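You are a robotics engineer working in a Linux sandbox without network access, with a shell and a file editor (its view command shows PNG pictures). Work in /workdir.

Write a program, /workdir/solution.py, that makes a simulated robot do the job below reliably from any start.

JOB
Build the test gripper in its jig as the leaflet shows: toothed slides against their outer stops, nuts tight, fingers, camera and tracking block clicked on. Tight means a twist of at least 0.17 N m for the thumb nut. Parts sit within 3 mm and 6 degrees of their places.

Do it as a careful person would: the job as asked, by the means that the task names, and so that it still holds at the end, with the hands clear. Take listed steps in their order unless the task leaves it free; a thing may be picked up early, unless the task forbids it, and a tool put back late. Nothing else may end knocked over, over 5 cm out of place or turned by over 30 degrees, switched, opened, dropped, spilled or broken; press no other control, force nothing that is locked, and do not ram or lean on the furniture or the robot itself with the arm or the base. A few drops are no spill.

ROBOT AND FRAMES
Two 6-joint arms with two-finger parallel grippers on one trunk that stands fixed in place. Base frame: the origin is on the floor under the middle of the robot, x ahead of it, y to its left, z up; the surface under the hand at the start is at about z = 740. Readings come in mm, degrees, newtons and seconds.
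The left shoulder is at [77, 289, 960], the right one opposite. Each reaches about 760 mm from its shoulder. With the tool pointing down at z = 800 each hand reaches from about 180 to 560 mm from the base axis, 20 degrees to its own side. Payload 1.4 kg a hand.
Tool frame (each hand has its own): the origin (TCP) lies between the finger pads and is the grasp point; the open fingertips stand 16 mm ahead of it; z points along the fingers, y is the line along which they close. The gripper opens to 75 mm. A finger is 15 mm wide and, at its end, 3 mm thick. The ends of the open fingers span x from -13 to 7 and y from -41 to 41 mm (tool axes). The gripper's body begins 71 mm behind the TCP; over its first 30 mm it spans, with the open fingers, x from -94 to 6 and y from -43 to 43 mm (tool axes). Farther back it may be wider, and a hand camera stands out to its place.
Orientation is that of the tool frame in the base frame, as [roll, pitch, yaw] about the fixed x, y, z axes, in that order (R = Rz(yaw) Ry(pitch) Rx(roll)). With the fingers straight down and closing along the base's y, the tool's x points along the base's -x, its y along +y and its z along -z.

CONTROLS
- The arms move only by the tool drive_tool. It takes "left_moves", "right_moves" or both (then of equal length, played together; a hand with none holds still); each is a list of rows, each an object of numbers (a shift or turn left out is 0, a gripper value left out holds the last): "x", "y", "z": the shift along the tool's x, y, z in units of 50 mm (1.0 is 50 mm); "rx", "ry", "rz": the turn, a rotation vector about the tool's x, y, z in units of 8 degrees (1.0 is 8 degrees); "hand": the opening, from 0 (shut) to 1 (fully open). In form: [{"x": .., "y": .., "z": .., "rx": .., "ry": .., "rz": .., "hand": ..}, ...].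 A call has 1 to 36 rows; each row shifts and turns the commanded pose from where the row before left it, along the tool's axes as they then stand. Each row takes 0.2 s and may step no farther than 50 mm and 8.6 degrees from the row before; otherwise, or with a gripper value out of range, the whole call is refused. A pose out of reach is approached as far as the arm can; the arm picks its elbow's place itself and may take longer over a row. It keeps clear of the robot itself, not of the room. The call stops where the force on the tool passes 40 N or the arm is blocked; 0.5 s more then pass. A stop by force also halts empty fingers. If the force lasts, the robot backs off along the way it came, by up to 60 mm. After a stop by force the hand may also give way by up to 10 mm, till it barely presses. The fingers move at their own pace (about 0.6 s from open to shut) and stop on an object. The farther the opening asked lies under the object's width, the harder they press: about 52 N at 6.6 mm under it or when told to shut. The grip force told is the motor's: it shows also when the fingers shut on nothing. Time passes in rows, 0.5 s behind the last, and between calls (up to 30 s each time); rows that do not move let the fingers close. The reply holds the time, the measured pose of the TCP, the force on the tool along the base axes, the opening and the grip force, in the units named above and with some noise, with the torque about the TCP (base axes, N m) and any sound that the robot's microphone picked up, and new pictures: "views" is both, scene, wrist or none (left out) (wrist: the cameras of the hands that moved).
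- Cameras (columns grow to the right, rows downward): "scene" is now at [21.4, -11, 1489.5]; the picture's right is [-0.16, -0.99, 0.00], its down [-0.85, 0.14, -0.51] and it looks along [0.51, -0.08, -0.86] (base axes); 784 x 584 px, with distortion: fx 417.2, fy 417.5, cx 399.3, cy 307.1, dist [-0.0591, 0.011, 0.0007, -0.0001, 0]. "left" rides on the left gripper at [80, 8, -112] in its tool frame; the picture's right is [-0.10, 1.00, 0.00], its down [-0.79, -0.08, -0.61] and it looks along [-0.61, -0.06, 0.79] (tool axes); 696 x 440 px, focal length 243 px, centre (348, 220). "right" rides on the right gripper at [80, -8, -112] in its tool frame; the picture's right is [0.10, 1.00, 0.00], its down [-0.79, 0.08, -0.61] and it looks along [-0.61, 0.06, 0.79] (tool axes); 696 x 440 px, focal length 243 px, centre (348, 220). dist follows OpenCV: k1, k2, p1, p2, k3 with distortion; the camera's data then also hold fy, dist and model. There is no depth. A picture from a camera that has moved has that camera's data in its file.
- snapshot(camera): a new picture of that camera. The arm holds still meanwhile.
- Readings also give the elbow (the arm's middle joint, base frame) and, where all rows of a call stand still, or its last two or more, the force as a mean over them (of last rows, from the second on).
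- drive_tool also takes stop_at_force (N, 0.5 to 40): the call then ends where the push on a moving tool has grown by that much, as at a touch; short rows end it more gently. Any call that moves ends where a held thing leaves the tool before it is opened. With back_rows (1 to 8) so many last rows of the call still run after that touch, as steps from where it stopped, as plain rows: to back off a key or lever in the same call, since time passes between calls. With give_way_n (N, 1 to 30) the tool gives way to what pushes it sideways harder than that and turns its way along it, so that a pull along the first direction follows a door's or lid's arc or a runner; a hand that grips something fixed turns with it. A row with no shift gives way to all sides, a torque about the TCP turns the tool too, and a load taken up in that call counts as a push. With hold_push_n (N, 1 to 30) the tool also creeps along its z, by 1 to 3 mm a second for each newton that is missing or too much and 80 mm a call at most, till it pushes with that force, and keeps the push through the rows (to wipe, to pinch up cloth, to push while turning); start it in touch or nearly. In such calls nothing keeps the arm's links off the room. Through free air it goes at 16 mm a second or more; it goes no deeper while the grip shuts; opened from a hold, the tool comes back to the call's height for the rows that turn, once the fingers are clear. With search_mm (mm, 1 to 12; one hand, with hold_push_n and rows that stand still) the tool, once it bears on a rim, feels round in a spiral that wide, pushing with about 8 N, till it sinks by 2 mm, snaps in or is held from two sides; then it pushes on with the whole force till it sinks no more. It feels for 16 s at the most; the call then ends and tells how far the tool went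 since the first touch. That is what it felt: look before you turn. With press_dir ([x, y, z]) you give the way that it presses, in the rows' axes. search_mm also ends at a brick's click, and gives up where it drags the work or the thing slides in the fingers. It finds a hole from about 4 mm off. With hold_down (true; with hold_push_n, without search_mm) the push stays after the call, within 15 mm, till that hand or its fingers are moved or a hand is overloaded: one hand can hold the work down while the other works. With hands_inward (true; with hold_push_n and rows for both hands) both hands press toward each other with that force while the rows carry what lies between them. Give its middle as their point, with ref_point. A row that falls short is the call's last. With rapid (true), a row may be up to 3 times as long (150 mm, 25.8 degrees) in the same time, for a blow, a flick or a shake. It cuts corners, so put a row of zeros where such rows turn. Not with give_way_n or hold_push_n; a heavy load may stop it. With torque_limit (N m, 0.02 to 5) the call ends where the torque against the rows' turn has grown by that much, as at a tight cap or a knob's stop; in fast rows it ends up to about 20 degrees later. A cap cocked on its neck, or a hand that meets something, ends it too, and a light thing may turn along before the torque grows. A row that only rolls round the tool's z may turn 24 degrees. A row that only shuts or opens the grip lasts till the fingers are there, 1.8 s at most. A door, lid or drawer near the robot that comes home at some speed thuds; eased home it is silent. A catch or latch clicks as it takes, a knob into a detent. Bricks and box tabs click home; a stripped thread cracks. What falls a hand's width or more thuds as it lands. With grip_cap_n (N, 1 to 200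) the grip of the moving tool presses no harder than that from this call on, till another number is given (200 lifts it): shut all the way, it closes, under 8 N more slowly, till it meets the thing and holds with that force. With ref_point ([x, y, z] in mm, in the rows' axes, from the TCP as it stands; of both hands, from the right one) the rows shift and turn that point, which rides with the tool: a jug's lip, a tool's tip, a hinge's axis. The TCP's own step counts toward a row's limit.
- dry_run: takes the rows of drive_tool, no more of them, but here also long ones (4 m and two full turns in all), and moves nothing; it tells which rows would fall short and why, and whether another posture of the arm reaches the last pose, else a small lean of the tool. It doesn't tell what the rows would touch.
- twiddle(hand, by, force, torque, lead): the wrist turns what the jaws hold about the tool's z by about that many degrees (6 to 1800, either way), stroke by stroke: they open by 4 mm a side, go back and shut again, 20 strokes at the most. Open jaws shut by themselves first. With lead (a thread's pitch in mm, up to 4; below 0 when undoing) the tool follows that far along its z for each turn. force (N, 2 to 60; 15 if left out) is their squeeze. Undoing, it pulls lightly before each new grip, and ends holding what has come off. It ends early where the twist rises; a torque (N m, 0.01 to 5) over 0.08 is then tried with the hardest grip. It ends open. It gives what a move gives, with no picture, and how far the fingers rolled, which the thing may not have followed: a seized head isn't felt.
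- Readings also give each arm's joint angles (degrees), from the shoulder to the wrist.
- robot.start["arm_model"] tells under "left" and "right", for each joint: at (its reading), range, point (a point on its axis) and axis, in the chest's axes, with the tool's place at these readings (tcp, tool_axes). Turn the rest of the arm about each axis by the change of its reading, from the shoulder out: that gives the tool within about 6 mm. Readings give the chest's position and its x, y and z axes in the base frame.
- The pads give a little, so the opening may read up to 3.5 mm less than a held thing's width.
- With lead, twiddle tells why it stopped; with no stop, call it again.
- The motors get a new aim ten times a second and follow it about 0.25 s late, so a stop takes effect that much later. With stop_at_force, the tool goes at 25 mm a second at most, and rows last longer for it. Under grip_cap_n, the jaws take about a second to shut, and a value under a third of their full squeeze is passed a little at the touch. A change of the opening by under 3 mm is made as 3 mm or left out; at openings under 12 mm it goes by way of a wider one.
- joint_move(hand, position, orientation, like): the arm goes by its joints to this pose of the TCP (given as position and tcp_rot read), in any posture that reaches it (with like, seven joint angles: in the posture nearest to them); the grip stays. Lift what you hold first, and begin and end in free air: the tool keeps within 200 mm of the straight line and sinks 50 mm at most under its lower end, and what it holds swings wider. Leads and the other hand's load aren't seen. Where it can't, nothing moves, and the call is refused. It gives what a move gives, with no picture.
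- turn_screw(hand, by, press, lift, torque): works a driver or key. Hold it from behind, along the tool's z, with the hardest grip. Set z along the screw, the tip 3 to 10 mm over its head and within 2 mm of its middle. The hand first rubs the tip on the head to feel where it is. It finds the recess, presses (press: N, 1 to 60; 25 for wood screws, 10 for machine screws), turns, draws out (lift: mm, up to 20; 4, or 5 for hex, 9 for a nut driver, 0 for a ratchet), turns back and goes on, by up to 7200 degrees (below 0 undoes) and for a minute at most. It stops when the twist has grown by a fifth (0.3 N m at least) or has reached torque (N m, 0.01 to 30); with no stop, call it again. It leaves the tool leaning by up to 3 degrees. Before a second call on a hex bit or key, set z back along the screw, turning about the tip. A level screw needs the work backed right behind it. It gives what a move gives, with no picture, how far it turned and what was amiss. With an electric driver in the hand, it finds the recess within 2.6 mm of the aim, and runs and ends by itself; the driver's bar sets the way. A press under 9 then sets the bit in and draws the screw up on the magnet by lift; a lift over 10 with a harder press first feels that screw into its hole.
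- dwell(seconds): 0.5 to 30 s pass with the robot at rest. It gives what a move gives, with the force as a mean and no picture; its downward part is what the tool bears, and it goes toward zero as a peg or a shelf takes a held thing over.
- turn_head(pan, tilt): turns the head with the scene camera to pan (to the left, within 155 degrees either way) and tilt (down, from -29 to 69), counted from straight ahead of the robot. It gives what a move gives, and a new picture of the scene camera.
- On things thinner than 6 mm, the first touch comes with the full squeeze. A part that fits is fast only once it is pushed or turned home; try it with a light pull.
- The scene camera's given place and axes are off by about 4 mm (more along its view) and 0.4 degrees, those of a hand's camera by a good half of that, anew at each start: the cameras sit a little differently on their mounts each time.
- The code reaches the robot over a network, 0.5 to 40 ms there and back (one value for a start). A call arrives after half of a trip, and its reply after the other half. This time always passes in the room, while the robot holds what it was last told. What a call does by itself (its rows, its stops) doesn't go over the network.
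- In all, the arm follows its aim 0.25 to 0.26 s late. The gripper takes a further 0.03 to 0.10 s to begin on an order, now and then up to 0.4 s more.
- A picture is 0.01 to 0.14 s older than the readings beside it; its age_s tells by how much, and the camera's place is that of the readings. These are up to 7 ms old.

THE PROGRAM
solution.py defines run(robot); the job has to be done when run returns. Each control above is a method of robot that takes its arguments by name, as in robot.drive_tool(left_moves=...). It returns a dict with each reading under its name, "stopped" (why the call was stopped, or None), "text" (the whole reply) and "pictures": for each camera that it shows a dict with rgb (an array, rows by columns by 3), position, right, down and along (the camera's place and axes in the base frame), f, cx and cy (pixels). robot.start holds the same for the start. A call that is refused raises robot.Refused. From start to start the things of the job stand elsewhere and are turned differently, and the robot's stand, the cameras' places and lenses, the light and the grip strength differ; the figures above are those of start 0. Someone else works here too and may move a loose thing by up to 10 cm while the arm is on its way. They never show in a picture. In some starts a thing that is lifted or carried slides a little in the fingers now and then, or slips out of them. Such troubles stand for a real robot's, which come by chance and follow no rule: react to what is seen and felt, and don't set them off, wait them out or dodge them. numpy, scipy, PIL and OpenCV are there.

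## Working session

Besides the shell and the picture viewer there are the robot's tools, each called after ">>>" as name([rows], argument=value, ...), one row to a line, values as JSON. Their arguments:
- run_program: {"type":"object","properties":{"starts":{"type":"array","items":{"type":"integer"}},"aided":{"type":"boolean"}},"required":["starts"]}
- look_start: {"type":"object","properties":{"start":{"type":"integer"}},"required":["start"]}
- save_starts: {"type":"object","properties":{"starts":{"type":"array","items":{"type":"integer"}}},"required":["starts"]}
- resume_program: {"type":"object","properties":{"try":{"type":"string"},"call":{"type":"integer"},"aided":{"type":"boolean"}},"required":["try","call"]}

Start 0 reads:
time: 0.0
left_position: [317.3, 101.2, 972.8]
left_tcp_rot: [-179.5, 0.0, 179.7]
left_ft_force: [0.0, 0.5, -0.4]
left_wrist_torque: [0.01, -0.02, -0.04]
left_grip_width: 75.0
left_grasp_force: 0.0
left_joint angles: [33.2, 19.4, 0.0, 83.5, 76.9, 89.6, 33.0]
left_elbow: [149.9, 241.0, 1209.1]
right_position: [294.6, -159.1, 1022.8]
right_tcp_rot: [179.5, 0.2, 179.8]
right_ft_force: [-0.7, 0.2, 0.0]
right_wrist_torque: [-0.01, -0.02, 0.02]
right_grip_width: 75.0
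right_grasp_force: 0.0
right_joint angles: [26.6, 9.1, 0.0, 85.0, 85.5, 89.6, 26.8]
right_elbow: [114.9, -272.0, 1221.0]
chest position: [0.2, 0.1, 960.3]
chest axes: [[1.0, -0.0004, 0.0], [0.0004, 1.0, 0.0], [0.0, 0.0, 1.0]]
head pan, tilt: [-9.2, 59.1]
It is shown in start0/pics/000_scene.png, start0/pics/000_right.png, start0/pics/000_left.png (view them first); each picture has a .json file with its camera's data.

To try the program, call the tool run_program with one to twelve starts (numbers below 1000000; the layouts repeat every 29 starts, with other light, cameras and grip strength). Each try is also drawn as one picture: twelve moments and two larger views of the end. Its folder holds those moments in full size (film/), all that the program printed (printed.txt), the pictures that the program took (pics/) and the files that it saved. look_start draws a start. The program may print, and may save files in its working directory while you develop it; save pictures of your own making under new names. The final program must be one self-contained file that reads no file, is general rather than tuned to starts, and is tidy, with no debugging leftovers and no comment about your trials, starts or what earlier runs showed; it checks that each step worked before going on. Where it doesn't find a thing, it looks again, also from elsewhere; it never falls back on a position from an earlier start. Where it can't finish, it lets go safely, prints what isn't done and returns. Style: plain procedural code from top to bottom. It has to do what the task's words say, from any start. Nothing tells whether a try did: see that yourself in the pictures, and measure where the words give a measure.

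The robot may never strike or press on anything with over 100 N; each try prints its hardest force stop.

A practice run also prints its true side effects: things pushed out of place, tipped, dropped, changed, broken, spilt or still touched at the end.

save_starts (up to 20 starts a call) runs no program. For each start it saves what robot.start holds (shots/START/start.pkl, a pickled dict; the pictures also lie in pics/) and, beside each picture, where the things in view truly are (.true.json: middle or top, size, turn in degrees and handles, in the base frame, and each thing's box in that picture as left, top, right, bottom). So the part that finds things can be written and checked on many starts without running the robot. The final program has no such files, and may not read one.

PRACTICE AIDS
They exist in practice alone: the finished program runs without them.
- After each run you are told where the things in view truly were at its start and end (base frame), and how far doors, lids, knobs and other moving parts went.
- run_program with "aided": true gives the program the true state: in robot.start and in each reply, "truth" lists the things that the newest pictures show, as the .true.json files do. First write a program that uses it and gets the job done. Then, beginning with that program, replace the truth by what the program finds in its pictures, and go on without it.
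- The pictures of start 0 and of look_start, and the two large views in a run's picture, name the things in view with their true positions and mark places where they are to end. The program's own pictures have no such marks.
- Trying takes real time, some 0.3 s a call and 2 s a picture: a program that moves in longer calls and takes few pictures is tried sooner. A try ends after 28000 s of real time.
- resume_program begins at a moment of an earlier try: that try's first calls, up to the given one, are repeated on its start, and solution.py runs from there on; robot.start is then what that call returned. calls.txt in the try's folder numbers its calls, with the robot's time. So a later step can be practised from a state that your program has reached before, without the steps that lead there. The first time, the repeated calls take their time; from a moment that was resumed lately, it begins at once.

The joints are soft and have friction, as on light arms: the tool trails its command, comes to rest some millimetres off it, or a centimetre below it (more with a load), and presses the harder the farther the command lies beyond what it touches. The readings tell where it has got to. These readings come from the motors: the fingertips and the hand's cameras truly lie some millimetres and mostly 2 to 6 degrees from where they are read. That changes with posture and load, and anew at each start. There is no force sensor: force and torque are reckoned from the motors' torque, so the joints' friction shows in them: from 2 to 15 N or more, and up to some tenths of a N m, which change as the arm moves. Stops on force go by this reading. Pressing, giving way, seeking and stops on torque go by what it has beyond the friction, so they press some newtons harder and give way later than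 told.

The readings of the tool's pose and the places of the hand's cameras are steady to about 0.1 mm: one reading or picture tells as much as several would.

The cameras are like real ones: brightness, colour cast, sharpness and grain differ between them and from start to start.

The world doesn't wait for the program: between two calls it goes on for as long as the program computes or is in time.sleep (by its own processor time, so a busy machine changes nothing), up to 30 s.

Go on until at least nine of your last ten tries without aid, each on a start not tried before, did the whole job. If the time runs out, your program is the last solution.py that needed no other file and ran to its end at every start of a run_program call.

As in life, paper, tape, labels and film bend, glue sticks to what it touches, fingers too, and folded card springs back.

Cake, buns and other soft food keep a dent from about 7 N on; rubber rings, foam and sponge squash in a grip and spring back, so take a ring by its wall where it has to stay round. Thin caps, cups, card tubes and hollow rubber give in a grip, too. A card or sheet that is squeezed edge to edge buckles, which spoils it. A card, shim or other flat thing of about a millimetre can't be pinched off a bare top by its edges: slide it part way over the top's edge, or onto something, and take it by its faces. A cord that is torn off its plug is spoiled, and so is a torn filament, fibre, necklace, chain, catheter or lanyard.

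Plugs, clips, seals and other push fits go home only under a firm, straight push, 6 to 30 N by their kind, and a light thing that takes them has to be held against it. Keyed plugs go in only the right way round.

```bash
cd /workdir; ls -laR . | head -100; nproc; free -g; python3 -c "import cv2, numpy, scipy; print(cv2.__version__, numpy.__version__, scipy.__version__)"
```

```text
.:
total 16
drwxr-xr-x  4 agent agent 4096 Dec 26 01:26 .
drwxr-xr-x 22 root  root  4096 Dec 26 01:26 ..
drwxr-xr-x  2 agent agent 4096 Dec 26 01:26 pics
drwxr-xr-x  3 agent agent 4096 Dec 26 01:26 start0

./pics:
total 8
drwxr-xr-x 2 agent agent 4096 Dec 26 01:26 .
drwxr-xr-x 4 agent agent 4096 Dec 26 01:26 ..

./start0:
total 12
drwxr-xr-x 3 agent agent 4096 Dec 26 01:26 .
drwxr-xr-x 4 agent agent 4096 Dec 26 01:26 ..
drwxr-xr-x 2 agent agent 4096 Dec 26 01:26 pics

./start0/pics:
total 1612
drwxr-xr-x 2 agent agent   4096 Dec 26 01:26 .
drwxr-xr-x 3 agent agent   4096 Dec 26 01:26 ..
-rw-r--r-- 1 agent agent    197 Jan  1  1970 000_left.json
-rw-r--r-- 1 agent agent 475571 Jan  1  1970 000_left.png
-rw-r--r-- 1 agent agent    196 Jan  1  1970 000_right.json
-rw-r--r-- 1 agent agent 475002 Jan  1  1970 000_right.png
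-rw-r--r-- 1 agent agent    273 Jan  1  1970 000_scene.json
-rw-r--r-- 1 agent agent 671898 Jan  1  1970 000_scene.png
2
               total        used        free      shared  buff/cache   available
Mem:               3           0           3           0           0           3
Swap:              0           0           0
4.12.0 2.3.5 1.16.1
```

View /workdir/start0/pics/000_scene.png

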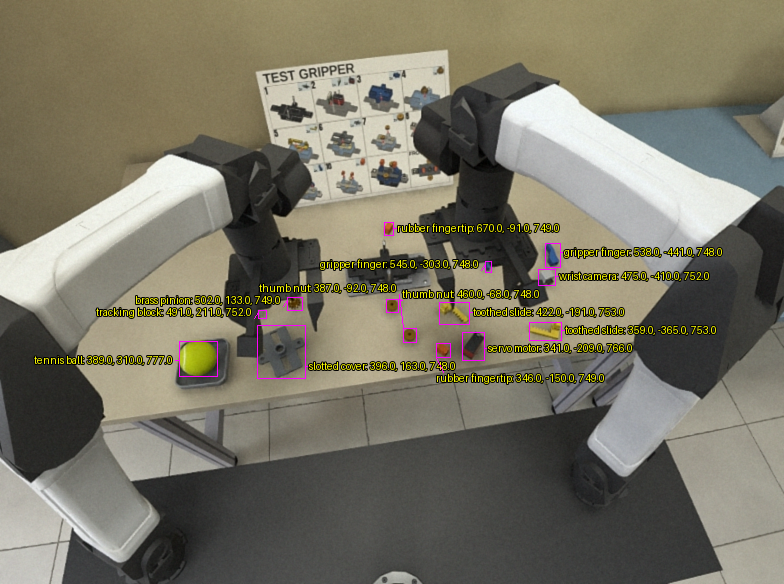

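View /workdir/start0/pics/000_right.png

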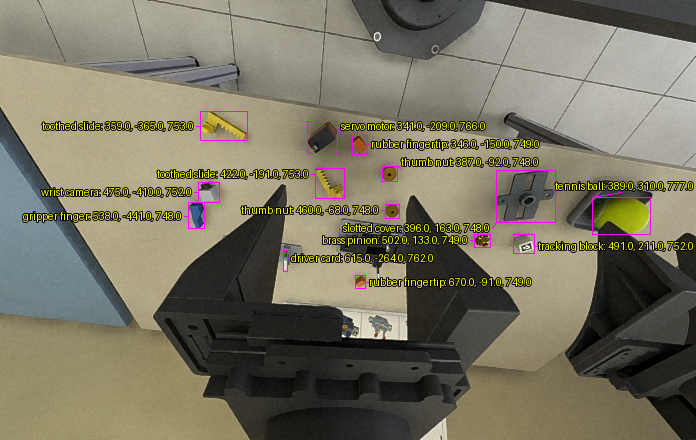

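View /workdir/start0/pics/000_left.png

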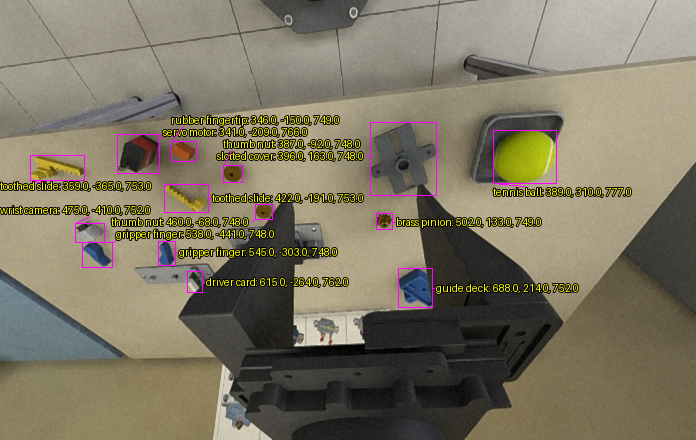

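>>> save_starts(starts=[0,1,2,3,4,5,6,7,8,9,10,11,12,13,14,15,16,17,18,19])

```text
shots/0: start.pkl, pics/000_scene.true.json, pics/000_right.true.json, pics/000_left.true.json
shots/1: start.pkl, pics/000_scene.true.json, pics/000_right.true.json, pics/000_left.true.json
shots/2: start.pkl, pics/000_scene.true.json, pics/000_right.true.json, pics/000_left.true.json
shots/3: start.pkl, pics/000_scene.true.json, pics/000_right.true.json, pics/000_left.true.json
shots/4: start.pkl, pics/000_scene.true.json, pics/000_right.true.json, pics/000_left.true.json
shots/5: start.pkl, pics/000_scene.true.json, pics/000_right.true.json, pics/000_left.true.json
shots/6: start.pkl, pics/000_scene.true.json, pics/000_right.true.json, pics/000_left.true.json
shots/7: start.pkl, pics/000_scene.true.json, pics/000_right.true.json, pics/000_left.true.json
shots/8: start.pkl, pics/000_scene.true.json, pics/000_right.true.json, pics/000_left.true.json
shots/9: start.pkl, pics/000_scene.true.json, pics/000_right.true.json, pics/000_left.true.json
shots/10: start.pkl, pics/000_scene.true.json, pics/000_right.true.json, pics/000_left.true.json
shots/11: start.pkl, pics/000_scene.true.json, pics/000_right.true.json, pics/000_left.true.json
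shots/12: start.pkl, pics/000_scene.true.json, pics/000_right.true.json, pics/000_left.true.json
shots/13: start.pkl, pics/000_scene.true.json, pics/000_right.true.json, pics/000_left.true.json
shots/14: start.pkl, pics/000_scene.true.json, pics/000_right.true.json, pics/000_left.true.json
shots/15: start.pkl, pics/000_scene.true.json, pics/000_right.true.json, pics/000_left.true.json
shots/16: start.pkl, pics/000_scene.true.json, pics/000_right.true.json, pics/000_left.true.json
shots/17: start.pkl, pics/000_scene.true.json, pics/000_right.true.json, pics/000_left.true.json
shots/18: start.pkl, pics/000_scene.true.json, pics/000_right.true.json, pics/000_left.true.json
shots/19: start.pkl, pics/000_scene.true.json, pics/000_right.true.json, pics/000_left.true.json
```

```bash
cd /workdir; cat start0/pics/*.json; echo; pip list 2>/dev/null | head -100
```

```text
{"position": [237.8, 109.4, 1085.0], "right": [0.1029, 0.9946, -0.0097], "down": [0.787, -0.0754, 0.6123], "along": [0.6083, -0.0707, -0.7906], "f": 243.3, "cx": 348.0, "cy": 220.0, "age_s": 0.048}{"position": [213.3, -167.0, 1134.5], "right": [-0.0934, 0.9956, 0.008], "down": [0.7857, 0.0687, 0.6148], "along": [0.6116, 0.0638, -0.7886], "f": 243.3, "cx": 348.0, "cy": 220.0, "age_s": 0.042}{"position": [21.4, -11.0, 1489.5], "right": [-0.1606, -0.987, 0.0], "down": [-0.8472, 0.1378, -0.5131], "along": [0.5065, -0.0824, -0.8583], "f": 417.2, "cx": 399.3, "cy": 307.1, "fy": 417.5, "dist": [-0.0591, 0.011, 0.0007, -0.0001, 0], "model": "radial", "age_s": 0.049}
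```

>>> save_starts(starts=[20,21,22,23,24,25,26,27,28])

```text
shots/20: start.pkl, pics/000_scene.true.json, pics/000_right.true.json, pics/000_left.true.json
shots/21: start.pkl, pics/000_scene.true.json, pics/000_right.true.json, pics/000_left.true.json
shots/22: start.pkl, pics/000_scene.true.json, pics/000_right.true.json, pics/000_left.true.json
shots/23: start.pkl, pics/000_scene.true.json, pics/000_right.true.json, pics/000_left.true.json
shots/24: start.pkl, pics/000_scene.true.json, pics/000_right.true.json, pics/000_left.true.json
shots/25: start.pkl, pics/000_scene.true.json, pics/000_right.true.json, pics/000_left.true.json
shots/26: start.pkl, pics/000_scene.true.json, pics/000_right.true.json, pics/000_left.true.json
shots/27: start.pkl, pics/000_scene.true.json, pics/000_right.true.json, pics/000_left.true.json
shots/28: start.pkl, pics/000_scene.true.json, pics/000_right.true.json, pics/000_left.true.json
```

```bash
cd /workdir; ls -R shots/0; cat shots/0/pics/000_scene.true.json; echo; cat shots/0/pics/000_left.true.json; echo; cat shots/0/pics/000_right.true.json; python3 -c "
import pickle
d=pickle.load(open('shots/0/start.pkl','rb'))
for k,v in d.items():
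    if k=='pictures':
        for c,p in v.items(): print(c,{a:(b if a!='rgb' else b.shape) for a,b in p.items()})
    else: print(k,':',v)
"; which gcc g++ cc clang; python3 --version; python3 -c "import torch" ; python3 -c "import mujoco"; python3 -c "import matplotlib"; python3 -c "import sklearn"; python3 -c "import numba"
```

```text
shots/0:
pics
start.pkl

shots/0/pics:
000_left.json
000_left.png
000_left.true.json
000_right.json
000_right.png
000_right.true.json
000_scene.json
000_scene.png
000_scene.true.json
{"time_s": 0.0, "things": [{"name": "servo motor", "centre": [341.0, -209.0, 766.0], "size": [40.0, 22.0, 53.0], "yaw": 135.0, "tilt": 0, "foot_top_z": [740.0, 793.0], "box": [462, 332, 484, 360]}, {"name": "driver card", "centre": [615.0, -264.0, 762.0], "size": [8.0, 40.0, 35.0], "yaw": -90.0, "tilt": 3, "foot_top_z": [745.0, 780.0]}, {"name": "guide deck", "centre": [688.0, 214.0, 752.0], "size": [100.0, 96.0, 25.0], "yaw": -138.0, "tilt": 0, "foot_top_z": [740.0, 765.0]}, {"name": "brass pinion", "centre": [502.0, 133.0, 749.0], "size": [28.0, 28.0, 19.0], "yaw": -148.0, "tilt": 0, "foot_top_z": [740.0, 759.0], "box": [287, 297, 302, 310]}, {"name": "toothed slide", "centre": [422.0, -191.0, 753.0], "size": [58.0, 28.0, 26.0], "yaw": 32.0, "tilt": 0, "foot_top_z": [740.0, 766.0], "box": [439, 302, 469, 324]}, {"name": "toothed slide", "centre": [359.0, -365.0, 753.0], "size": [58.0, 28.0, 26.0], "yaw": -116.0, "tilt": 0, "foot_top_z": [740.0, 766.0], "box": [529, 322, 561, 340]}, {"name": "slotted cover", "centre": [396.0, 163.0, 748.0], "size": [100.0, 96.0, 16.0], "yaw": 18.0, "tilt": 0, "foot_top_z": [740.0, 756.0], "box": [257, 325, 305, 378]}, {"name": "rubber fingertip", "centre": [346.0, -150.0, 749.0], "size": [14.0, 22.0, 19.0], "yaw": -43.0,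 "tilt": 0, "foot_top_z": [740.0, 759.0], "box": [436, 343, 450, 357]}, {"name": "rubber fingertip", "centre": [670.0, -91.0, 749.0], "size": [14.0, 22.0, 19.0], "yaw": -125.0, "tilt": 0, "foot_top_z": [740.0, 759.0], "box": [384, 222, 393, 235]}, {"name": "thumb nut", "centre": [460.0, -68.0, 748.0], "size": [25.0, 25.0, 16.0], "yaw": -145.0, "tilt": 0, "foot_top_z": [740.0, 756.0], "box": [386, 299, 398, 312]}, {"name": "gripper finger", "centre": [545.0, -303.0, 748.0], "size": [22.0, 16.0, 54.0], "yaw": -102.0, "tilt": 90, "foot_top_z": [740.0, 756.0], "box": [485, 261, 491, 272]}, {"name": "thumb nut", "centre": [387.0, -92.0, 748.0], "size": [25.0, 25.0, 16.0], "yaw": 98.0, "tilt": 0, "foot_top_z": [740.0, 756.0], "box": [403, 328, 416, 342]}, {"name": "gripper finger", "centre": [538.0, -441.0, 748.0], "size": [22.0, 16.0, 54.0], "yaw": 98.0, "tilt": 90, "foot_top_z": [740.0, 756.0], "box": [545, 243, 560, 267]}, {"name": "wrist camera", "centre": [475.0, -410.0, 752.0], "size": [24.0, 24.0, 30.0], "yaw": 175.0, "tilt": 90, "foot_top_z": [740.0, 764.0], "box": [538, 269, 555, 285]}, {"name": "tracking block", "centre": [491.0, 211.0, 752.0], "size": [24.0, 24.0, 24.0], "yaw": 39.0, "tilt": 0, "foot_top_z": [740.0, 764.0], "box": [258, 310, 266, 318]}, {"name": "tennis ball", "centre": [389.0, 310.0, 777.0], "size": [66.0, 66.0, 66.0], "yaw": -92.0, "tilt": 0, "foot_top_z": [744.0, 810.0], "box": [179, 341, 217, 376]}]}
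{"time_s": 0.0, "things": [{"name": "servo motor", "centre": [341.0, -209.0, 766.0], "size": [40.0, 22.0, 53.0], "yaw": 135.0, "tilt": 0, "foot_top_z": [740.0, 793.0], "box": [117, 134, 159, 173]}, {"name": "driver card", "centre": [615.0, -264.0, 762.0], "size": [8.0, 40.0, 35.0], "yaw": -90.0, "tilt": 3, "foot_top_z": [745.0, 780.0], "box": [187, 271, 202, 292]}, {"name": "guide deck", "centre": [688.0, 214.0, 752.0], "size": [100.0, 96.0, 25.0], "yaw": -138.0, "tilt": 0, "foot_top_z": [740.0, 765.0], "box": [398, 268, 432, 307]}, {"name": "brass pinion", "centre": [502.0, 133.0, 749.0], "size": [28.0, 28.0, 19.0], "yaw": -148.0, "tilt": 0, "foot_top_z": [740.0, 759.0], "box": [376, 213, 392, 229]}, {"name": "toothed slide", "centre": [422.0, -191.0, 753.0], "size": [58.0, 28.0, 26.0], "yaw": 32.0, "tilt": 0, "foot_top_z": [740.0, 766.0], "box": [164, 184, 208, 212]}, {"name": "toothed slide", "centre": [359.0, -365.0, 753.0], "size": [58.0, 28.0, 26.0], "yaw": -116.0, "tilt": 0, "foot_top_z": [740.0, 766.0], "box": [30, 155, 84, 180]}, {"name": "slotted cover", "centre": [396.0, 163.0, 748.0], "size": [100.0, 96.0, 16.0], "yaw": 18.0, "tilt": 0, "foot_top_z": [740.0, 756.0], "box": [370, 122, 436, 195]}, {"name": "rubber fingertip", "centre": [346.0, -150.0, 749.0], "size": [14.0, 22.0, 19.0], "yaw": -43.0, "tilt": 0, "foot_top_z": [740.0, 759.0], "box": [171, 141, 196, 161]}, {"name": "rubber fingertip", "centre": [670.0, -91.0, 749.0], "size": [14.0, 22.0, 19.0], "yaw": -125.0, "tilt": 0, "foot_top_z": [740.0, 759.0]}, {"name": "thumb nut", "centre": [460.0, -68.0, 748.0], "size": [25.0, 25.0, 16.0], "yaw": -145.0, "tilt": 0, "foot_top_z": [740.0, 756.0], "box": [255, 204, 272, 219]}, {"name": "gripper finger", "centre": [545.0, -303.0, 748.0], "size": [22.0, 16.0,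 54.0], "yaw": -102.0, "tilt": 90, "foot_top_z": [740.0, 756.0], "box": [158, 241, 175, 265]}, {"name": "thumb nut", "centre": [387.0, -92.0, 748.0], "size": [25.0, 25.0, 16.0], "yaw": 98.0, "tilt": 0, "foot_top_z": [740.0, 756.0], "box": [223, 165, 242, 182]}, {"name": "gripper finger", "centre": [538.0, -441.0, 748.0], "size": [22.0, 16.0, 54.0], "yaw": 98.0, "tilt": 90, "foot_top_z": [740.0, 756.0], "box": [82, 242, 112, 267]}, {"name": "wrist camera", "centre": [475.0, -410.0, 752.0], "size": [24.0, 24.0, 30.0], "yaw": 175.0, "tilt": 90, "foot_top_z": [740.0, 764.0], "box": [75, 223, 104, 242]}, {"name": "tracking block", "centre": [491.0, 211.0, 752.0], "size": [24.0, 24.0, 24.0], "yaw": 39.0, "tilt": 0, "foot_top_z": [740.0, 764.0]}, {"name": "tennis ball", "centre": [389.0, 310.0, 777.0], "size": [66.0, 66.0, 66.0], "yaw": -92.0, "tilt": 0, "foot_top_z": [744.0, 810.0], "box": [493, 130, 556, 183]}]}
{"time_s": 0.0, "things": [{"name": "servo motor", "centre": [341.0, -209.0, 766.0], "size": [40.0, 22.0, 53.0], "yaw": 135.0, "tilt": 0, "foot_top_z": [740.0, 793.0], "box": [307, 121, 337, 153]}, {"name": "driver card", "centre": [615.0, -264.0, 762.0], "size": [8.0, 40.0, 35.0], "yaw": -90.0, "tilt": 3, "foot_top_z": [745.0, 780.0], "box": [283, 250, 287, 271]}, {"name": "guide deck", "centre": [688.0, 214.0, 752.0], "size": [100.0, 96.0, 25.0], "yaw": -138.0, "tilt": 0, "foot_top_z": [740.0, 765.0]}, {"name": "brass pinion", "centre": [502.0, 133.0, 749.0], "size": [28.0, 28.0, 19.0], "yaw": -148.0, "tilt": 0, "foot_top_z": [740.0, 759.0], "box": [474, 234, 490, 247]}, {"name": "toothed slide", "centre": [422.0, -191.0, 753.0], "size": [58.0, 28.0, 26.0], "yaw": 32.0, "tilt": 0, "foot_top_z": [740.0, 766.0], "box": [315, 168, 344, 198]}, {"name": "toothed slide",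 "centre": [359.0, -365.0, 753.0], "size": [58.0, 28.0, 26.0], "yaw": -116.0, "tilt": 0, "foot_top_z": [740.0, 766.0], "box": [200, 111, 247, 140]}, {"name": "slotted cover", "centre": [396.0, 163.0, 748.0], "size": [100.0, 96.0, 16.0], "yaw": 18.0, "tilt": 0, "foot_top_z": [740.0, 756.0], "box": [496, 170, 555, 222]}, {"name": "rubber fingertip", "centre": [346.0, -150.0, 749.0], "size": [14.0, 22.0, 19.0], "yaw": -43.0, "tilt": 0, "foot_top_z": [740.0, 759.0], "box": [352, 135, 367, 154]}, {"name": "rubber fingertip", "centre": [670.0, -91.0, 749.0], "size": [14.0, 22.0, 19.0], "yaw": -125.0, "tilt": 0, "foot_top_z": [740.0, 759.0], "box": [355, 275, 365, 288]}, {"name": "thumb nut", "centre": [460.0, -68.0, 748.0], "size": [25.0, 25.0, 16.0], "yaw": -145.0, "tilt": 0, "foot_top_z": [740.0, 756.0], "box": [385, 204, 399, 218]}, {"name": "gripper finger", "centre": [545.0, -303.0, 748.0], "size": [22.0, 16.0, 54.0], "yaw": -102.0, "tilt": 90, "foot_top_z": [740.0, 756.0]}, {"name": "thumb nut", "centre": [387.0, -92.0, 748.0], "size": [25.0, 25.0, 16.0], "yaw": 98.0, "tilt": 0, "foot_top_z": [740.0, 756.0], "box": [382, 166, 397, 181]}, {"name": "gripper finger", "centre": [538.0, -441.0, 748.0], "size": [22.0, 16.0, 54.0], "yaw": 98.0, "tilt": 90, "foot_top_z": [740.0, 756.0], "box": [188, 202, 204, 228]}, {"name": "wrist camera", "centre": [475.0, -410.0, 752.0], "size": [24.0, 24.0, 30.0], "yaw": 175.0, "tilt": 90, "foot_top_z": [740.0, 764.0], "box": [198, 182, 219, 202]}, {"name": "tracking block", "centre": [491.0, 211.0, 752.0], "size": [24.0, 24.0, 24.0], "yaw": 39.0, "tilt": 0, "foot_top_z": [740.0, 764.0], "box": [513, 234, 534, 253]}, {"name": "tennis ball", "centre": [389.0, 310.0, 777.0], "size": [66.0, 66.0, 66.0], "yaw": -92.0, "tilt": 0, "foot_top_z": [744.0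, 810.0], "box": [592, 197, 650, 234]}]}stopped : None
text : time: 0.0
left_position: [317.3, 101.2, 972.8]
left_tcp_rot: [-179.5, 0.0, 179.7]
left_ft_force: [0.0, 0.5, -0.4]
left_wrist_torque: [0.01, -0.02, -0.04]
left_grip_width: 75.0
left_grasp_force: 0.0
left_joint angles: [33.2, 19.4, 0.0, 83.5, 76.9, 89.6, 33.0]
left_elbow: [149.9, 241.0, 1209.1]
right_position: [294.6, -159.1, 1022.8]
right_tcp_rot: [179.5, 0.2, 179.8]
right_ft_force: [-0.7, 0.2, 0.0]
right_wrist_torque: [-0.01, -0.02, 0.02]
right_grip_width: 75.0
right_grasp_force: 0.0
right_joint angles: [26.6, 9.1, 0.0, 85.0, 85.5, 89.6, 26.8]
right_elbow: [114.9, -272.0, 1221.0]
chest position: [0.2, 0.1, 960.3]
chest axes: [[1.0, -0.0004, 0.0], [0.0004, 1.0, 0.0], [0.0, 0.0, 1.0]]
head pan, tilt: [-9.2, 59.1]
time : 0.0
left_position : [317.3, 101.2, 972.8]
left_tcp_rot : [-179.5, 0.0, 179.7]
left_ft_force : [0.0, 0.5, -0.4]
left_wrist_torque : [0.01, -0.02, -0.04]
left_grip_width : 75.0
left_grasp_force : 0.0
left_joint angles : [33.2, 19.4, 0.0, 83.5, 76.9, 89.6, 33.0]
left_elbow : [149.9, 241.0, 1209.1]
right_position : [294.6, -159.1, 1022.8]
right_tcp_rot : [179.5, 0.2, 179.8]
right_ft_force : [-0.7, 0.2, 0.0]
right_wrist_torque : [-0.01, -0.02, 0.02]
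right_grip_width : 75.0
right_grasp_force : 0.0
right_joint angles : [26.6, 9.1, 0.0, 85.0, 85.5, 89.6, 26.8]
right_elbow : [114.9, -272.0, 1221.0]
chest position : [0.2, 0.1, 960.3]
chest axes : [[1.0, -0.0004, 0.0], [0.0004, 1.0, 0.0], [0.0, 0.0, 1.0]]
head pan, tilt : [-9.2, 59.1]
scene {'position': array([  21.4,  -11. , 1489.5]), 'right': array([-0.1606, -0.987 ,  0.    ]), 'down': array([-0.8472,  0.1378, -0.5131]), 'along': array([ 0.5065, -0.0824, -0.8583]), 'f': 417.2, 'cx': 399.3, 'cy': 307.1, 'fy': 417.5, 'dist': array([-0.0591,  0.011 ,  0.0007, -0.0001,  0.    ]), 'model': 'radial', 'age_s': 0.049, 'rgb': (584, 784, 3)}
right {'position': array([ 213.3, -167. , 1134.5]), 'right': array([-0.0934,  0.9956,  0.008 ]), 'down': array([0.7857, 0.0687, 0.6148]), 'along': array([ 0.6116,  0.0638, -0.7886]), 'f': 243.3, 'cx': 348.0, 'cy': 220.0, 'age_s': 0.042, 'rgb': (440, 696, 3)}
left {'position': array([ 237.8,  109.4, 1085. ]), 'right': array([ 0.1029,  0.9946, -0.0097]), 'down': array([ 0.787 , -0.0754,  0.6123]), 'along': array([ 0.6083, -0.0707, -0.7906]), 'f': 243.3, 'cx': 348.0, 'cy': 220.0, 'age_s': 0.048, 'rgb': (440, 696, 3)}
arm_model : {'left': {'at': [33.24, 19.36, 0.0, 83.47, 76.85, 89.59, 32.99], 'range': [[-148.0, 173.0], [-88.0, 118.0], [0.0, 0.0], [2.0, 175.0], [-88.0, 88.0], [2.0, 178.0], [-118.0, 118.0]], 'point': [[60.0, 300.0, -40.9], [76.7, 289.0, 0.0], [76.7, 289.0, 0.0], [149.9, 241.0, 249.1], [360.8, 102.8, 253.2], [394.2, 80.9, 179.4], [361.2, 102.3, 143.9]], 'axis': [[0.0, 0.0, -1.0], [0.5482, 0.8363, 0.0], [0.0, 0.0, 0.0], [0.5482, 0.8363, 0.0], [0.5482, 0.8363, 0.0], [0.8363, -0.5482, 0.0055], [-0.0007, 0.009, 1.0]], 'slides': [False, False, False, False, False, False, False], 'tcp': [317.3, 101.3, 12.8], 'tool_axes': [[-1.0, 0.0044,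 -0.0007], [0.0044, 1.0, -0.009], [0.0007, -0.009, -1.0]]}, 'right': {'at': [26.62, 9.08, 0.0, 84.99, 85.48, 89.64, 26.83], 'range': [[-148.0, 173.0], [-88.0, 118.0], [0.0, 0.0], [2.0, 175.0], [-88.0, 88.0], [2.0, 178.0], [-118.0, 118.0]], 'point': [[60.0, -300.0, -40.9], [77.9, -291.0, 0.0], [77.9, -291.0, 0.0], [115.1, -272.4, 260.7], [337.4, -160.9, 303.2], [373.2, -143.0, 229.5], [338.0, -160.4, 193.9]], 'axis': [[0.0, 0.0, 1.0], [-0.4481, 0.894, 0.0], [0.0, 0.0, 0.0], [-0.4481, 0.894, 0.0], [-0.4481, 0.894, 0.0], [-0.8939, -0.4481, -0.0078], [0.0042, 0.0091, -1.0]], 'slides': [False, False, False, False, False, False, False], 'tcp': [294.6, -159.0, 62.7], 'tool_axes': [[-1.0, 0.0037, -0.0041], [0.0036, 1.0, 0.0091], [0.0042, 0.0091, -1.0]]}}
Python 3.13.15which: no gcc in (/usr/local/sbin:/usr/local/bin:/usr/sbin:/usr/bin:/sbin:/bin)
which: no g++ in (/usr/local/sbin:/usr/local/bin:/usr/sbin:/usr/bin:/sbin:/bin)
which: no cc in (/usr/local/sbin:/usr/local/bin:/usr/sbin:/usr/bin:/sbin:/bin)
which: no clang in (/usr/local/sbin:/usr/local/bin:/usr/sbin:/usr/bin:/sbin:/bin)
Traceback (most recent call last):
  File "<string>", line 1, in <module>
    import torch
ModuleNotFoundError: No module named 'torch'
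Traceback (most recent call last):
  File "<string>", line 1, in <module>
    import matplotlib
ModuleNotFoundError: No module named 'matplotlib'
Traceback (most recent call last):
  File "<string>", line 1, in <module>
    import sklearn
ModuleNotFoundError: No module named 'sklearn'
Traceback (most recent call last):
  File "<string>", line 1, in <module>
    import numba
ModuleNotFoundError: No module named 'numba'
```

```bash
cd /workdir; mkdir -p w; python3 -c "
import cv2
im=cv2.imread('shots/0/pics/000_scene.png')
c=im[40:220,240:470]
cv2.imwrite('w/a.png',cv2.resize(c,None,fx=5,fy=5,interpolation=cv2.INTER_CUBIC))
"
```

```text
(no output)
```

View /workdir/w/a.png

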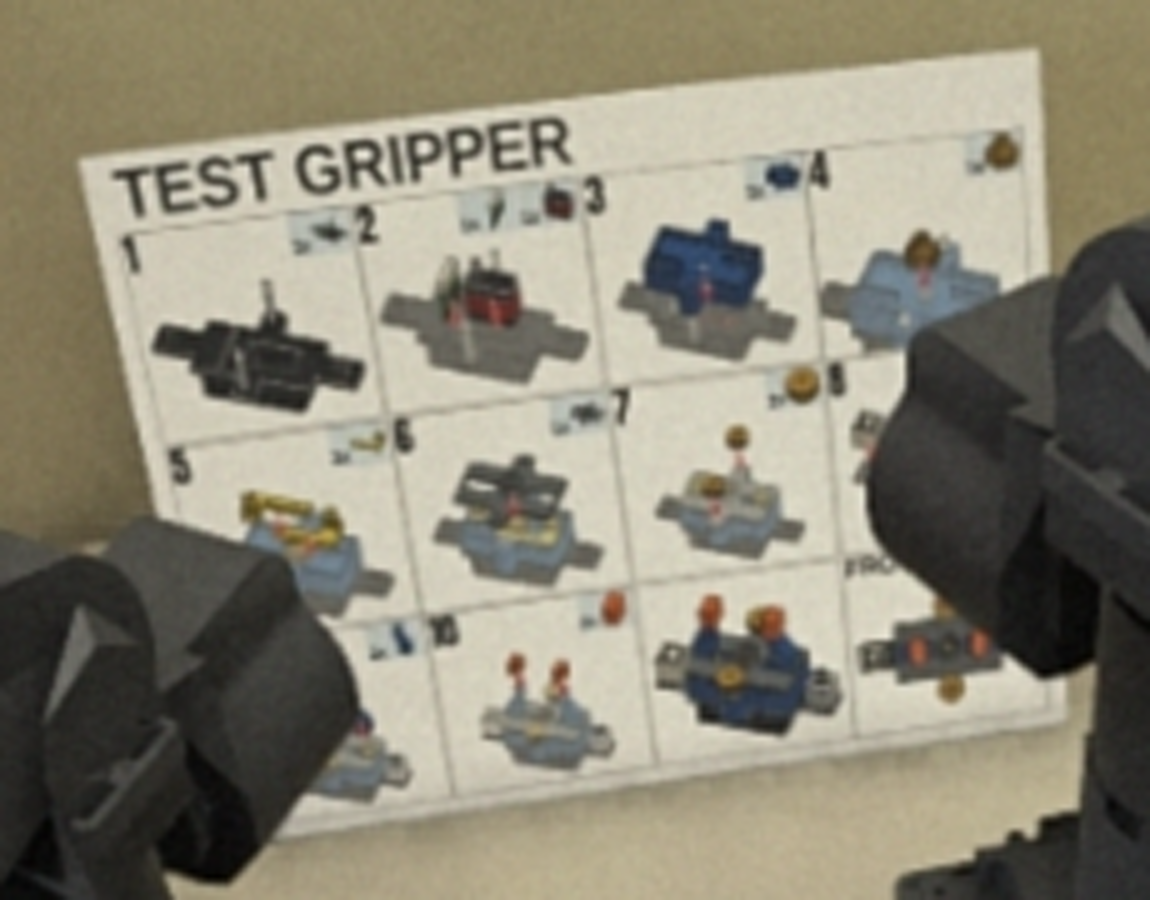

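>>> look_start(start=1)

```text
time: 0.0
left_position: [342.1, 253.7, 971.8]
left_tcp_rot: [178.9, 0.4, -179.8]
left_ft_force: [-1.2, 0.2, 0.2]
left_wrist_torque: [0.01, 0.03, -0.04]
left_grip_width: 75.0
left_grasp_force: 0.0
left_joint angles: [8.7, 12.3, 0.0, 92.7, 74.8, 91.2, 8.9]
left_elbow: [136.1, 287.9, 1217.8]
right_position: [289.2, -420.5, 969.0]
right_tcp_rot: [-179.1, -0.2, 179.9]
right_ft_force: [-0.6, 0.3, -0.7]
right_wrist_torque: [0.02, -0.01, -0.01]
right_grip_width: 75.0
right_grasp_force: 0.0
right_joint angles: [-23.3, 5.7, 0.0, 101.1, 73.1, 90.9, -23.2]
right_elbow: [101.9, -317.9, 1223.1]
chest position: [-0.1, -0.0, 960.0]
chest axes: [[1.0, 0.0, 0.0], [0.0, 1.0, 0.0], [0.0, 0.0, 1.0]]
head pan, tilt: [5.1, 59.9]
pictures: runs/003_start1/pics/000_scene.png, runs/003_start1/pics/000_right.png, runs/003_start1/pics/000_left.png
```

View /workdir/runs/003_start1/pics/000_scene.png

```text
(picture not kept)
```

```bash
cd /workdir; python3 -c "
import cv2,numpy as np
for k in range(0,30,6):
    ims=[cv2.imread(f'shots/{i%29}/pics/000_scene.png')[0:440,60:724] for i in range(k,k+6)]
    cv2.imwrite(f'w/ov{k//6}.png',np.vstack([np.hstack(ims[0:3]),np.hstack(ims[3:6])]))
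"
python3 - <<'E'
import json
for s in range(29):
    t=json.load(open(f'/workdir/shots/{s}/pics/000_scene.true.json'))['things']
    print(s,' '.join(f"{x['name'].split()[-1]}({x['centre'][0]:.0f},{x['centre'][1]:.0f},{x['centre'][2]:.0f},y{x['yaw']:.0f},t{x['tilt']})" for x in t))
E
```

```text
0 motor(341,-209,766,y135,t0) card(615,-264,762,y-90,t3) deck(688,214,752,y-138,t0) pinion(502,133,749,y-148,t0) slide(422,-191,753,y32,t0) slide(359,-365,753,y-116,t0) cover(396,163,748,y18,t0) fingertip(346,-150,749,y-43,t0) fingertip(670,-91,749,y-125,t0) nut(460,-68,748,y-145,t0) finger(545,-303,748,y-102,t90) nut(387,-92,748,y98,t0) finger(538,-441,748,y98,t90) camera(475,-410,752,y175,t90) block(491,211,752,y39,t0) ball(389,310,777,y-92,t0)
1 motor(469,337,766,y31,t0) card(565,-164,762,y-90,t3) deck(630,305,752,y-179,t0) pinion(438,280,749,y-162,t0) slide(308,-115,753,y87,t0) slide(389,-154,753,y-72,t0) cover(636,80,748,y60,t0) fingertip(327,-257,749,y153,t0) fingertip(436,-248,749,y61,t0) nut(325,151,748,y24,t0) finger(656,-189,748,y-105,t90) nut(297,-32,748,y36,t0) finger(603,-277,751,y89,t98) camera(495,-158,752,y62,t90) block(439,457,752,y-127,t0) housing(495,30,779,y-90,t0)
2 motor(365,228,766,y83,t0) card(615,-264,762,y-90,t3) deck(408,48,752,y68,t0) pinion(417,338,749,y13,t0) slide(496,-272,753,y32,t0) slide(527,-416,753,y123,t0) cover(619,89,748,y177,t0) fingertip(415,-243,749,y-100,t0) fingertip(424,-130,749,y-11,t0) nut(461,-173,748,y-161,t0) finger(599,-358,753,y131,t90) nut(344,-147,748,y63,t0) finger(639,-411,751,y-86,t90) camera(453,-332,752,y14,t90) block(364,171,752,y165,t0) housing(545,-70,779,y-90,t0)
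3 motor(418,111,766,y-140,t0) card(565,-214,762,y-90,t3) deck(627,260,752,y-88,t0) pinion(381,397,749,y154,t0) slide(344,-213,753,y-127,t0) slide(475,-385,753,y127,t0) cover(657,12,748,y-166,t0) fingertip(303,-356,749,y104,t0) fingertip(504,-180,749,y42,t0) nut(357,-26,748,y100,t0) finger(630,-277,748,y-140,t90) nut(404,-127,748,y81,t0) finger(631,-385,748,y-155,t90) camera(412,-317,752,y-179,t90) block(396,51,752,y-112,t0) ball(491,393,777,y-86,t0)
4 motor(398,325,766,y130,t0) card(565,-214,762,y-90,t3) deck(390,194,752,y175,t0) pinion(398,17,749,y-144,t0) slide(317,-224,753,y-52,t0) slide(363,-319,753,y-130,t0) cover(585,319,748,y-101,t0) fingertip(356,-60,749,y-71,t0) fingertip(487,-145,749,y166,t0) nut(402,84,748,y-171,t0) finger(650,-240,748,y-37,t90) nut(386,-109,748,y133,t0) finger(645,-349,748,y-144,t90) camera(457,-285,752,y100,t90) block(490,186,752,y-5,t0) housing(495,-20,779,y-90,t0)
5 motor(357,282,766,y46,t0) card(615,-164,762,y-90,t3) deck(397,137,752,y-97,t0) pinion(529,306,749,y125,t0) slide(465,-190,753,y-30,t0) slide(458,-353,753,y-41,t0) cover(698,6,748,y87,t0) fingertip(681,-160,749,y62,t0) fingertip(441,-127,749,y42,t0) nut(327,43,748,y162,t0) finger(600,-241,753,y3,t90) nut(434,-5,748,y-15,t0) finger(660,-387,748,y82,t90) camera(396,-272,752,y-157,t90) block(484,163,752,y-60,t0) ball(485,417,777,y-83,t0)
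6 motor(397,122,766,y85,t0) card(565,-114,762,y-90,t3) deck(413,247,752,y-102,t0) pinion(306,351,749,y-136,t0) slide(397,-82,753,y-166,t0) slide(338,-234,753,y-70,t0) cover(621,284,748,y-112,t0) fingertip(405,-8,749,y139,t0) fingertip(678,-4,749,y52,t0) nut(325,71,748,y-33,t0) finger(612,-47,748,y29,t90) nut(360,4,748,y-65,t0) finger(497,-307,748,y-31,t90) camera(315,-162,752,y61,t90) block(589,94,752,y-157,t0) ball(416,400,777,y-63,t0)
7 motor(410,266,766,y144,t0) card(565,-114,762,y-90,t3) deck(614,108,752,y-178,t0) pinion(301,342,749,y-109,t0) slide(316,-185,753,y109,t0) slide(480,-221,753,y143,t0) cover(566,319,748,y152,t0) fingertip(564,-302,749,y-49,t0) fingertip(398,120,749,y-105,t0) nut(351,216,748,y121,t0) finger(584,-193,753,y-138,t90) nut(309,21,748,y144,t0) finger(443,-293,748,y-127,t90) camera(384,-175,752,y-144,t90) block(471,278,752,y-2,t0) ball(452,521,777,y-75,t0)
8 motor(370,241,766,y81,t0) card(615,-264,762,y-90,t3) deck(531,114,752,y-86,t0) pinion(402,157,749,y71,t0) slide(431,-208,753,y-172,t0) slide(382,-346,753,y-107,t0) cover(730,170,748,y-58,t0) fingertip(564,-218,749,y97,t0) fingertip(435,-25,749,y175,t0) nut(391,99,748,y-108,t0) finger(607,-298,753,y116,t90) nut(439,-72,748,y70,t0) finger(566,-385,748,y3,t90) camera(456,-360,752,y77,t90) block(517,215,752,y-19,t0) ball(505,379,777,y-113,t0)
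9 motor(438,-235,766,y-25,t0) card(565,-264,762,y-90,t3) deck(469,96,752,y-86,t0) pinion(328,-101,749,y42,t0) slide(367,-304,753,y114,t0) slide(284,-337,753,y54,t0) cover(650,74,748,y18,t0) fingertip(386,-374,749,y65,t0) fingertip(435,-183,749,y39,t0) nut(382,128,748,y-71,t0) finger(448,-323,748,y170,t90) nut(398,-102,748,y-69,t0) finger(676,-265,748,y-106,t90) camera(370,-222,752,y-119,t90) block(376,182,752,y79,t0) ball(378,360,777,y-70,t0)
10 motor(332,285,766,y13,t0) card(565,-114,762,y-90,t3) deck(552,296,752,y-27,t0) pinion(398,63,749,y-139,t0) slide(300,-21,753,y-75,t0) slide(459,-97,753,y-63,t0) cover(624,86,748,y-160,t0) fingertip(645,-220,749,y-176,t0) fingertip(297,-271,749,y131,t0) nut(364,127,748,y131,t0) finger(587,-207,753,y27,t90) nut(403,-50,748,y-7,t0) finger(452,-292,748,y25,t90) camera(435,-224,752,y100,t90) block(558,447,752,y-149,t0) housing(495,80,779,y-90,t0)
11 motor(414,273,766,y-104,t0) card(565,-214,762,y-90,t3) deck(335,138,752,y-1,t0) pinion(348,280,749,y106,t0) slide(377,-130,753,y-156,t0) slide(352,-249,753,y-67,t0) cover(553,194,748,y-125,t0) fingertip(402,-218,749,y-5,t0) fingertip(661,-173,749,y-158,t0) nut(344,-8,748,y50,t0) finger(490,-204,748,y157,t90) nut(313,-67,748,y-89,t0) finger(610,-419,748,y-7,t90) camera(461,-313,752,y-72,t90) block(445,198,752,y-135,t0) housing(495,-20,779,y-90,t0)
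12 motor(309,-211,766,y-84,t0) card(565,-264,762,y-90,t3) deck(327,140,752,y-42,t0) pinion(380,12,749,y-124,t0) slide(427,-258,753,y83,t0) slide(330,-351,753,y130,t0) cover(573,183,748,y135,t0) fingertip(581,-27,749,y67,t0) fingertip(668,-250,749,y-102,t0) nut(309,-4,748,y-151,t0) finger(480,-286,748,y156,t90) nut(401,-143,748,y-46,t0) finger(447,-441,748,y-115,t90) camera(346,-288,752,y-99,t90) block(460,61,752,y-146,t0) housing(495,-70,779,y-90,t0)
13 motor(656,35,766,y-20,t0) card(615,-264,762,y-90,t3) deck(584,294,752,y20,t0) pinion(431,26,749,y-38,t0) slide(422,-174,753,y78,t0) slide(455,-249,753,y148,t0) cover(478,151,748,y-18,t0) fingertip(553,-217,749,y12,t0) fingertip(655,-150,749,y29,t0) nut(428,-102,748,y17,t0) finger(582,-305,752,y-96,t99) nut(359,-168,748,y81,t0) finger(694,-312,748,y124,t90) camera(459,-464,752,y-47,t90) block(370,231,752,y90,t0) ball(394,359,777,y-67,t0)
14 motor(423,212,766,y42,t0) card(615,-114,762,y-90,t3) deck(528,261,752,y-114,t0) pinion(409,397,749,y-153,t0) slide(422,-96,753,y-175,t0) slide(486,-168,753,y-119,t0) cover(678,239,748,y-179,t0) fingertip(669,-27,749,y-62,t0) fingertip(352,12,749,y-95,t0) nut(442,68,748,y173,t0) finger(455,-23,748,y141,t90) nut(347,-29,748,y-156,t0) finger(567,-189,751,y-105,t96) camera(520,-243,752,y-151,t90) block(604,400,752,y-143,t0) housing(545,80,779,y-90,t0)
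15 motor(291,112,766,y127,t0) card(565,-114,762,y-90,t3) deck(406,259,752,y173,t0) pinion(439,-74,749,y38,t0) slide(384,-112,753,y-99,t0) slide(389,-330,753,y-7,t0) cover(630,200,748,y-22,t0) fingertip(569,-344,749,y-32,t0) fingertip(466,-192,749,y-25,t0) nut(372,116,748,y-144,t0) finger(565,-168,772,y-90,t0) nut(407,-6,748,y-19,t0) finger(584,-242,753,y1,t90) camera(365,-189,752,y163,t90) block(536,378,752,y179,t0) housing(495,80,779,y-90,t0)
16 motor(377,167,766,y-166,t0) card(565,-314,762,y-90,t3) deck(423,61,752,y-54,t0) pinion(375,288,749,y159,t0) slide(379,-272,753,y130,t0) slide(452,-287,753,y-81,t0) cover(730,87,748,y63,t0) fingertip(632,-289,749,y160,t0) fingertip(630,-379,749,y-101,t0) nut(298,-93,748,y-134,t0) finger(546,-347,753,y-81,t90) nut(384,-152,748,y-82,t0) finger(505,-530,748,y180,t90) camera(463,-466,752,y128,t90) block(603,139,752,y113,t0) ball(506,328,777,y-101,t0)
17 motor(349,367,766,y45,t0) card(565,-214,762,y-90,t3) deck(369,119,752,y-77,t0) pinion(397,235,749,y-133,t0) slide(371,-127,753,y56,t0) slide(301,-265,753,y-94,t0) cover(630,-2,748,y-74,t0) fingertip(355,-268,749,y-97,t0) fingertip(636,-432,749,y-49,t0) nut(277,-37,748,y-28,t0) finger(612,-119,748,y180,t90) nut(391,-5,748,y-94,t0) finger(609,-283,751,y-41,t83) camera(437,-302,752,y-33,t90) block(480,176,752,y78,t0) ball(498,357,777,y-124,t0)
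18 motor(594,61,766,y-121,t0) card(565,-214,762,y-90,t3) deck(468,205,752,y120,t0) pinion(317,179,749,y-45,t0) slide(350,-155,753,y126,t0) slide(377,-435,753,y15,t0) cover(621,282,748,y-93,t0) fingertip(332,-27,749,y-159,t0) fingertip(412,-294,749,y30,t0) nut(411,-101,748,y174,t0) finger(508,-353,748,y25,t90) nut(381,5,748,y11,t0) finger(591,-419,748,y-89,t90) camera(400,-248,752,y-170,t90) block(604,137,752,y9,t0) housing(495,-20,779,y-90,t0)
19 motor(369,214,766,y-54,t0) card(615,-214,762,y-90,t3) deck(517,165,752,y-85,t0) pinion(393,95,749,y55,t0) slide(369,-182,753,y-71,t0) slide(481,-334,753,y66,t0) cover(677,190,748,y-56,t0) fingertip(657,-72,749,y-48,t0) fingertip(686,-155,749,y-32,t0) nut(406,6,748,y-90,t0) finger(449,-249,748,y-146,t90) nut(433,-75,748,y-86,t0) finger(590,-399,748,y92,t90) camera(363,-388,752,y-147,t90) block(341,127,752,y110,t0) housing(545,-20,779,y-90,t0)
20 motor(545,145,766,y141,t0) card(565,-214,762,y-90,t3) deck(441,165,752,y-85,t0) pinion(387,-4,749,y-80,t0) slide(333,-168,753,y27,t0) slide(385,-322,753,y-71,t0) cover(537,331,748,y115,t0) fingertip(469,-333,749,y5,t0) fingertip(598,-152,749,y120,t0) nut(367,41,748,y-93,t0) finger(702,-254,748,y-176,t90) nut(330,-49,748,y128,t0) finger(662,-280,748,y179,t90) camera(451,-281,752,y62,t90) block(413,78,752,y-163,t0) housing(495,-20,779,y-90,t0)
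21 motor(471,215,766,y-71,t0) card(565,-214,762,y-90,t3) deck(371,157,752,y-116,t0) pinion(327,296,749,y-88,t0) slide(394,-165,753,y85,t0) slide(405,-403,753,y3,t0) cover(650,13,748,y-34,t0) fingertip(300,-33,749,y20,t0) fingertip(582,-412,749,y-44,t0) nut(405,62,748,y-86,t0) finger(520,-300,748,y-164,t90) nut(300,-176,748,y72,t0) finger(652,-407,748,y56,t90) camera(379,-292,752,y3,t90) block(373,266,752,y-80,t0) housing(495,-20,779,y-90,t0)
22 motor(358,255,766,y-113,t0) card(565,-214,762,y-90,t3) deck(479,158,752,y-114,t0) pinion(309,147,749,y60,t0) slide(344,-92,753,y154,t0) slide(329,-285,753,y107,t0) cover(647,173,748,y-84,t0) fingertip(411,-300,749,y-95,t0) fingertip(376,-206,749,y-152,t0) nut(397,2,748,y-166,t0) finger(543,-251,753,y135,t90) nut(301,67,748,y-38,t0) finger(659,-356,748,y-80,t90) camera(447,-353,752,y-64,t90) block(618,262,752,y154,t0) ball(462,400,777,y-83,t0)
23 motor(673,206,766,y153,t0) card(565,-264,762,y-90,t3) deck(447,136,752,y-19,t0) pinion(329,74,749,y-110,t0) slide(332,-98,753,y-77,t0) slide(475,-406,753,y31,t0) cover(638,34,748,y106,t0) fingertip(368,-422,749,y57,t0) fingertip(596,-182,749,y55,t0) nut(408,-28,748,y146,t0) finger(629,-330,748,y159,t90) nut(508,-207,748,y127,t0) finger(509,-484,748,y-166,t90) camera(464,-294,752,y-67,t90) block(523,254,752,y180,t0) housing(495,-70,779,y-90,t0)
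24 motor(326,250,766,y17,t0) card(565,-164,762,y-90,t3) deck(655,-30,752,y29,t0) pinion(481,300,749,y48,t0) slide(382,-171,753,y41,t0) slide(423,-257,753,y-115,t0) cover(649,242,748,y162,t0) fingertip(517,-98,749,y119,t0) fingertip(667,-144,749,y-141,t0) nut(404,72,748,y-32,t0) finger(617,-202,749,y56,t95) nut(291,30,748,y-24,t0) finger(600,-247,752,y-52,t84) camera(456,-147,752,y5,t90) block(433,352,752,y-17,t0) housing(495,30,779,y-90,t0)
25 motor(544,228,766,y-154,t0) card(665,-264,762,y-90,t3) deck(445,82,752,y-29,t0) pinion(473,239,749,y48,t0) slide(546,-246,753,y22,t0) slide(487,-446,753,y-35,t0) cover(714,235,748,y96,t0) fingertip(475,-216,749,y73,t0) fingertip(595,-378,749,y-162,t0) nut(485,-164,748,y-85,t0) finger(732,-208,748,y112,t90) nut(412,-109,748,y54,t0) finger(562,-452,748,y32,t90) camera(584,-305,752,y-136,t90) block(721,-85,752,y-126,t0) ball(490,371,777,y-109,t0)
26 motor(383,120,766,y122,t0) card(565,-114,762,y-90,t3) deck(323,413,752,y-169,t0) pinion(561,349,749,y-141,t0) slide(360,-16,753,y-166,t0) slide(331,-236,753,y99,t0) cover(514,261,748,y86,t0) fingertip(589,139,749,y96,t0) fingertip(649,130,749,y180,t0) nut(424,266,748,y-148,t0) finger(584,-155,753,y-59,t90) nut(323,59,748,y-27,t0) finger(584,-192,753,y161,t90) camera(351,-142,752,y55,t90) block(321,310,752,y-29,t0) housing(495,80,779,y-90,t0)
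27 motor(621,109,766,y-130,t0) card(515,-64,762,y-90,t3) deck(281,403,752,y53,t0) pinion(517,267,749,y-161,t0) slide(264,7,753,y37,t0) slide(304,-116,753,y-21,t0) cover(475,378,748,y75,t0) fingertip(454,283,749,y131,t0) fingertip(369,31,749,y-140,t0) nut(338,85,748,y113,t0) finger(417,-104,748,y165,t90) nut(354,-15,748,y-85,t0) finger(547,-276,748,y-139,t90) camera(392,-243,752,y56,t90) block(381,285,752,y113,t0) housing(445,130,779,y-90,t0)
28 motor(438,299,766,y-167,t0) card(565,-214,762,y-90,t3) deck(456,192,752,y-170,t0) pinion(334,55,749,y-19,t0) slide(486,-203,753,y94,t0) slide(387,-197,753,y-157,t0) cover(635,221,748,y58,t0) fingertip(382,-127,749,y65,t0) fingertip(606,19,749,y99,t0) nut(404,-18,748,y17,t0) finger(643,-144,748,y1,t90) nut(321,-174,748,y119,t0) finger(543,-346,753,y-67,t90) camera(397,-341,752,y72,t90) block(672,13,752,y15,t0) housing(495,-20,779,y-90,t0)
```

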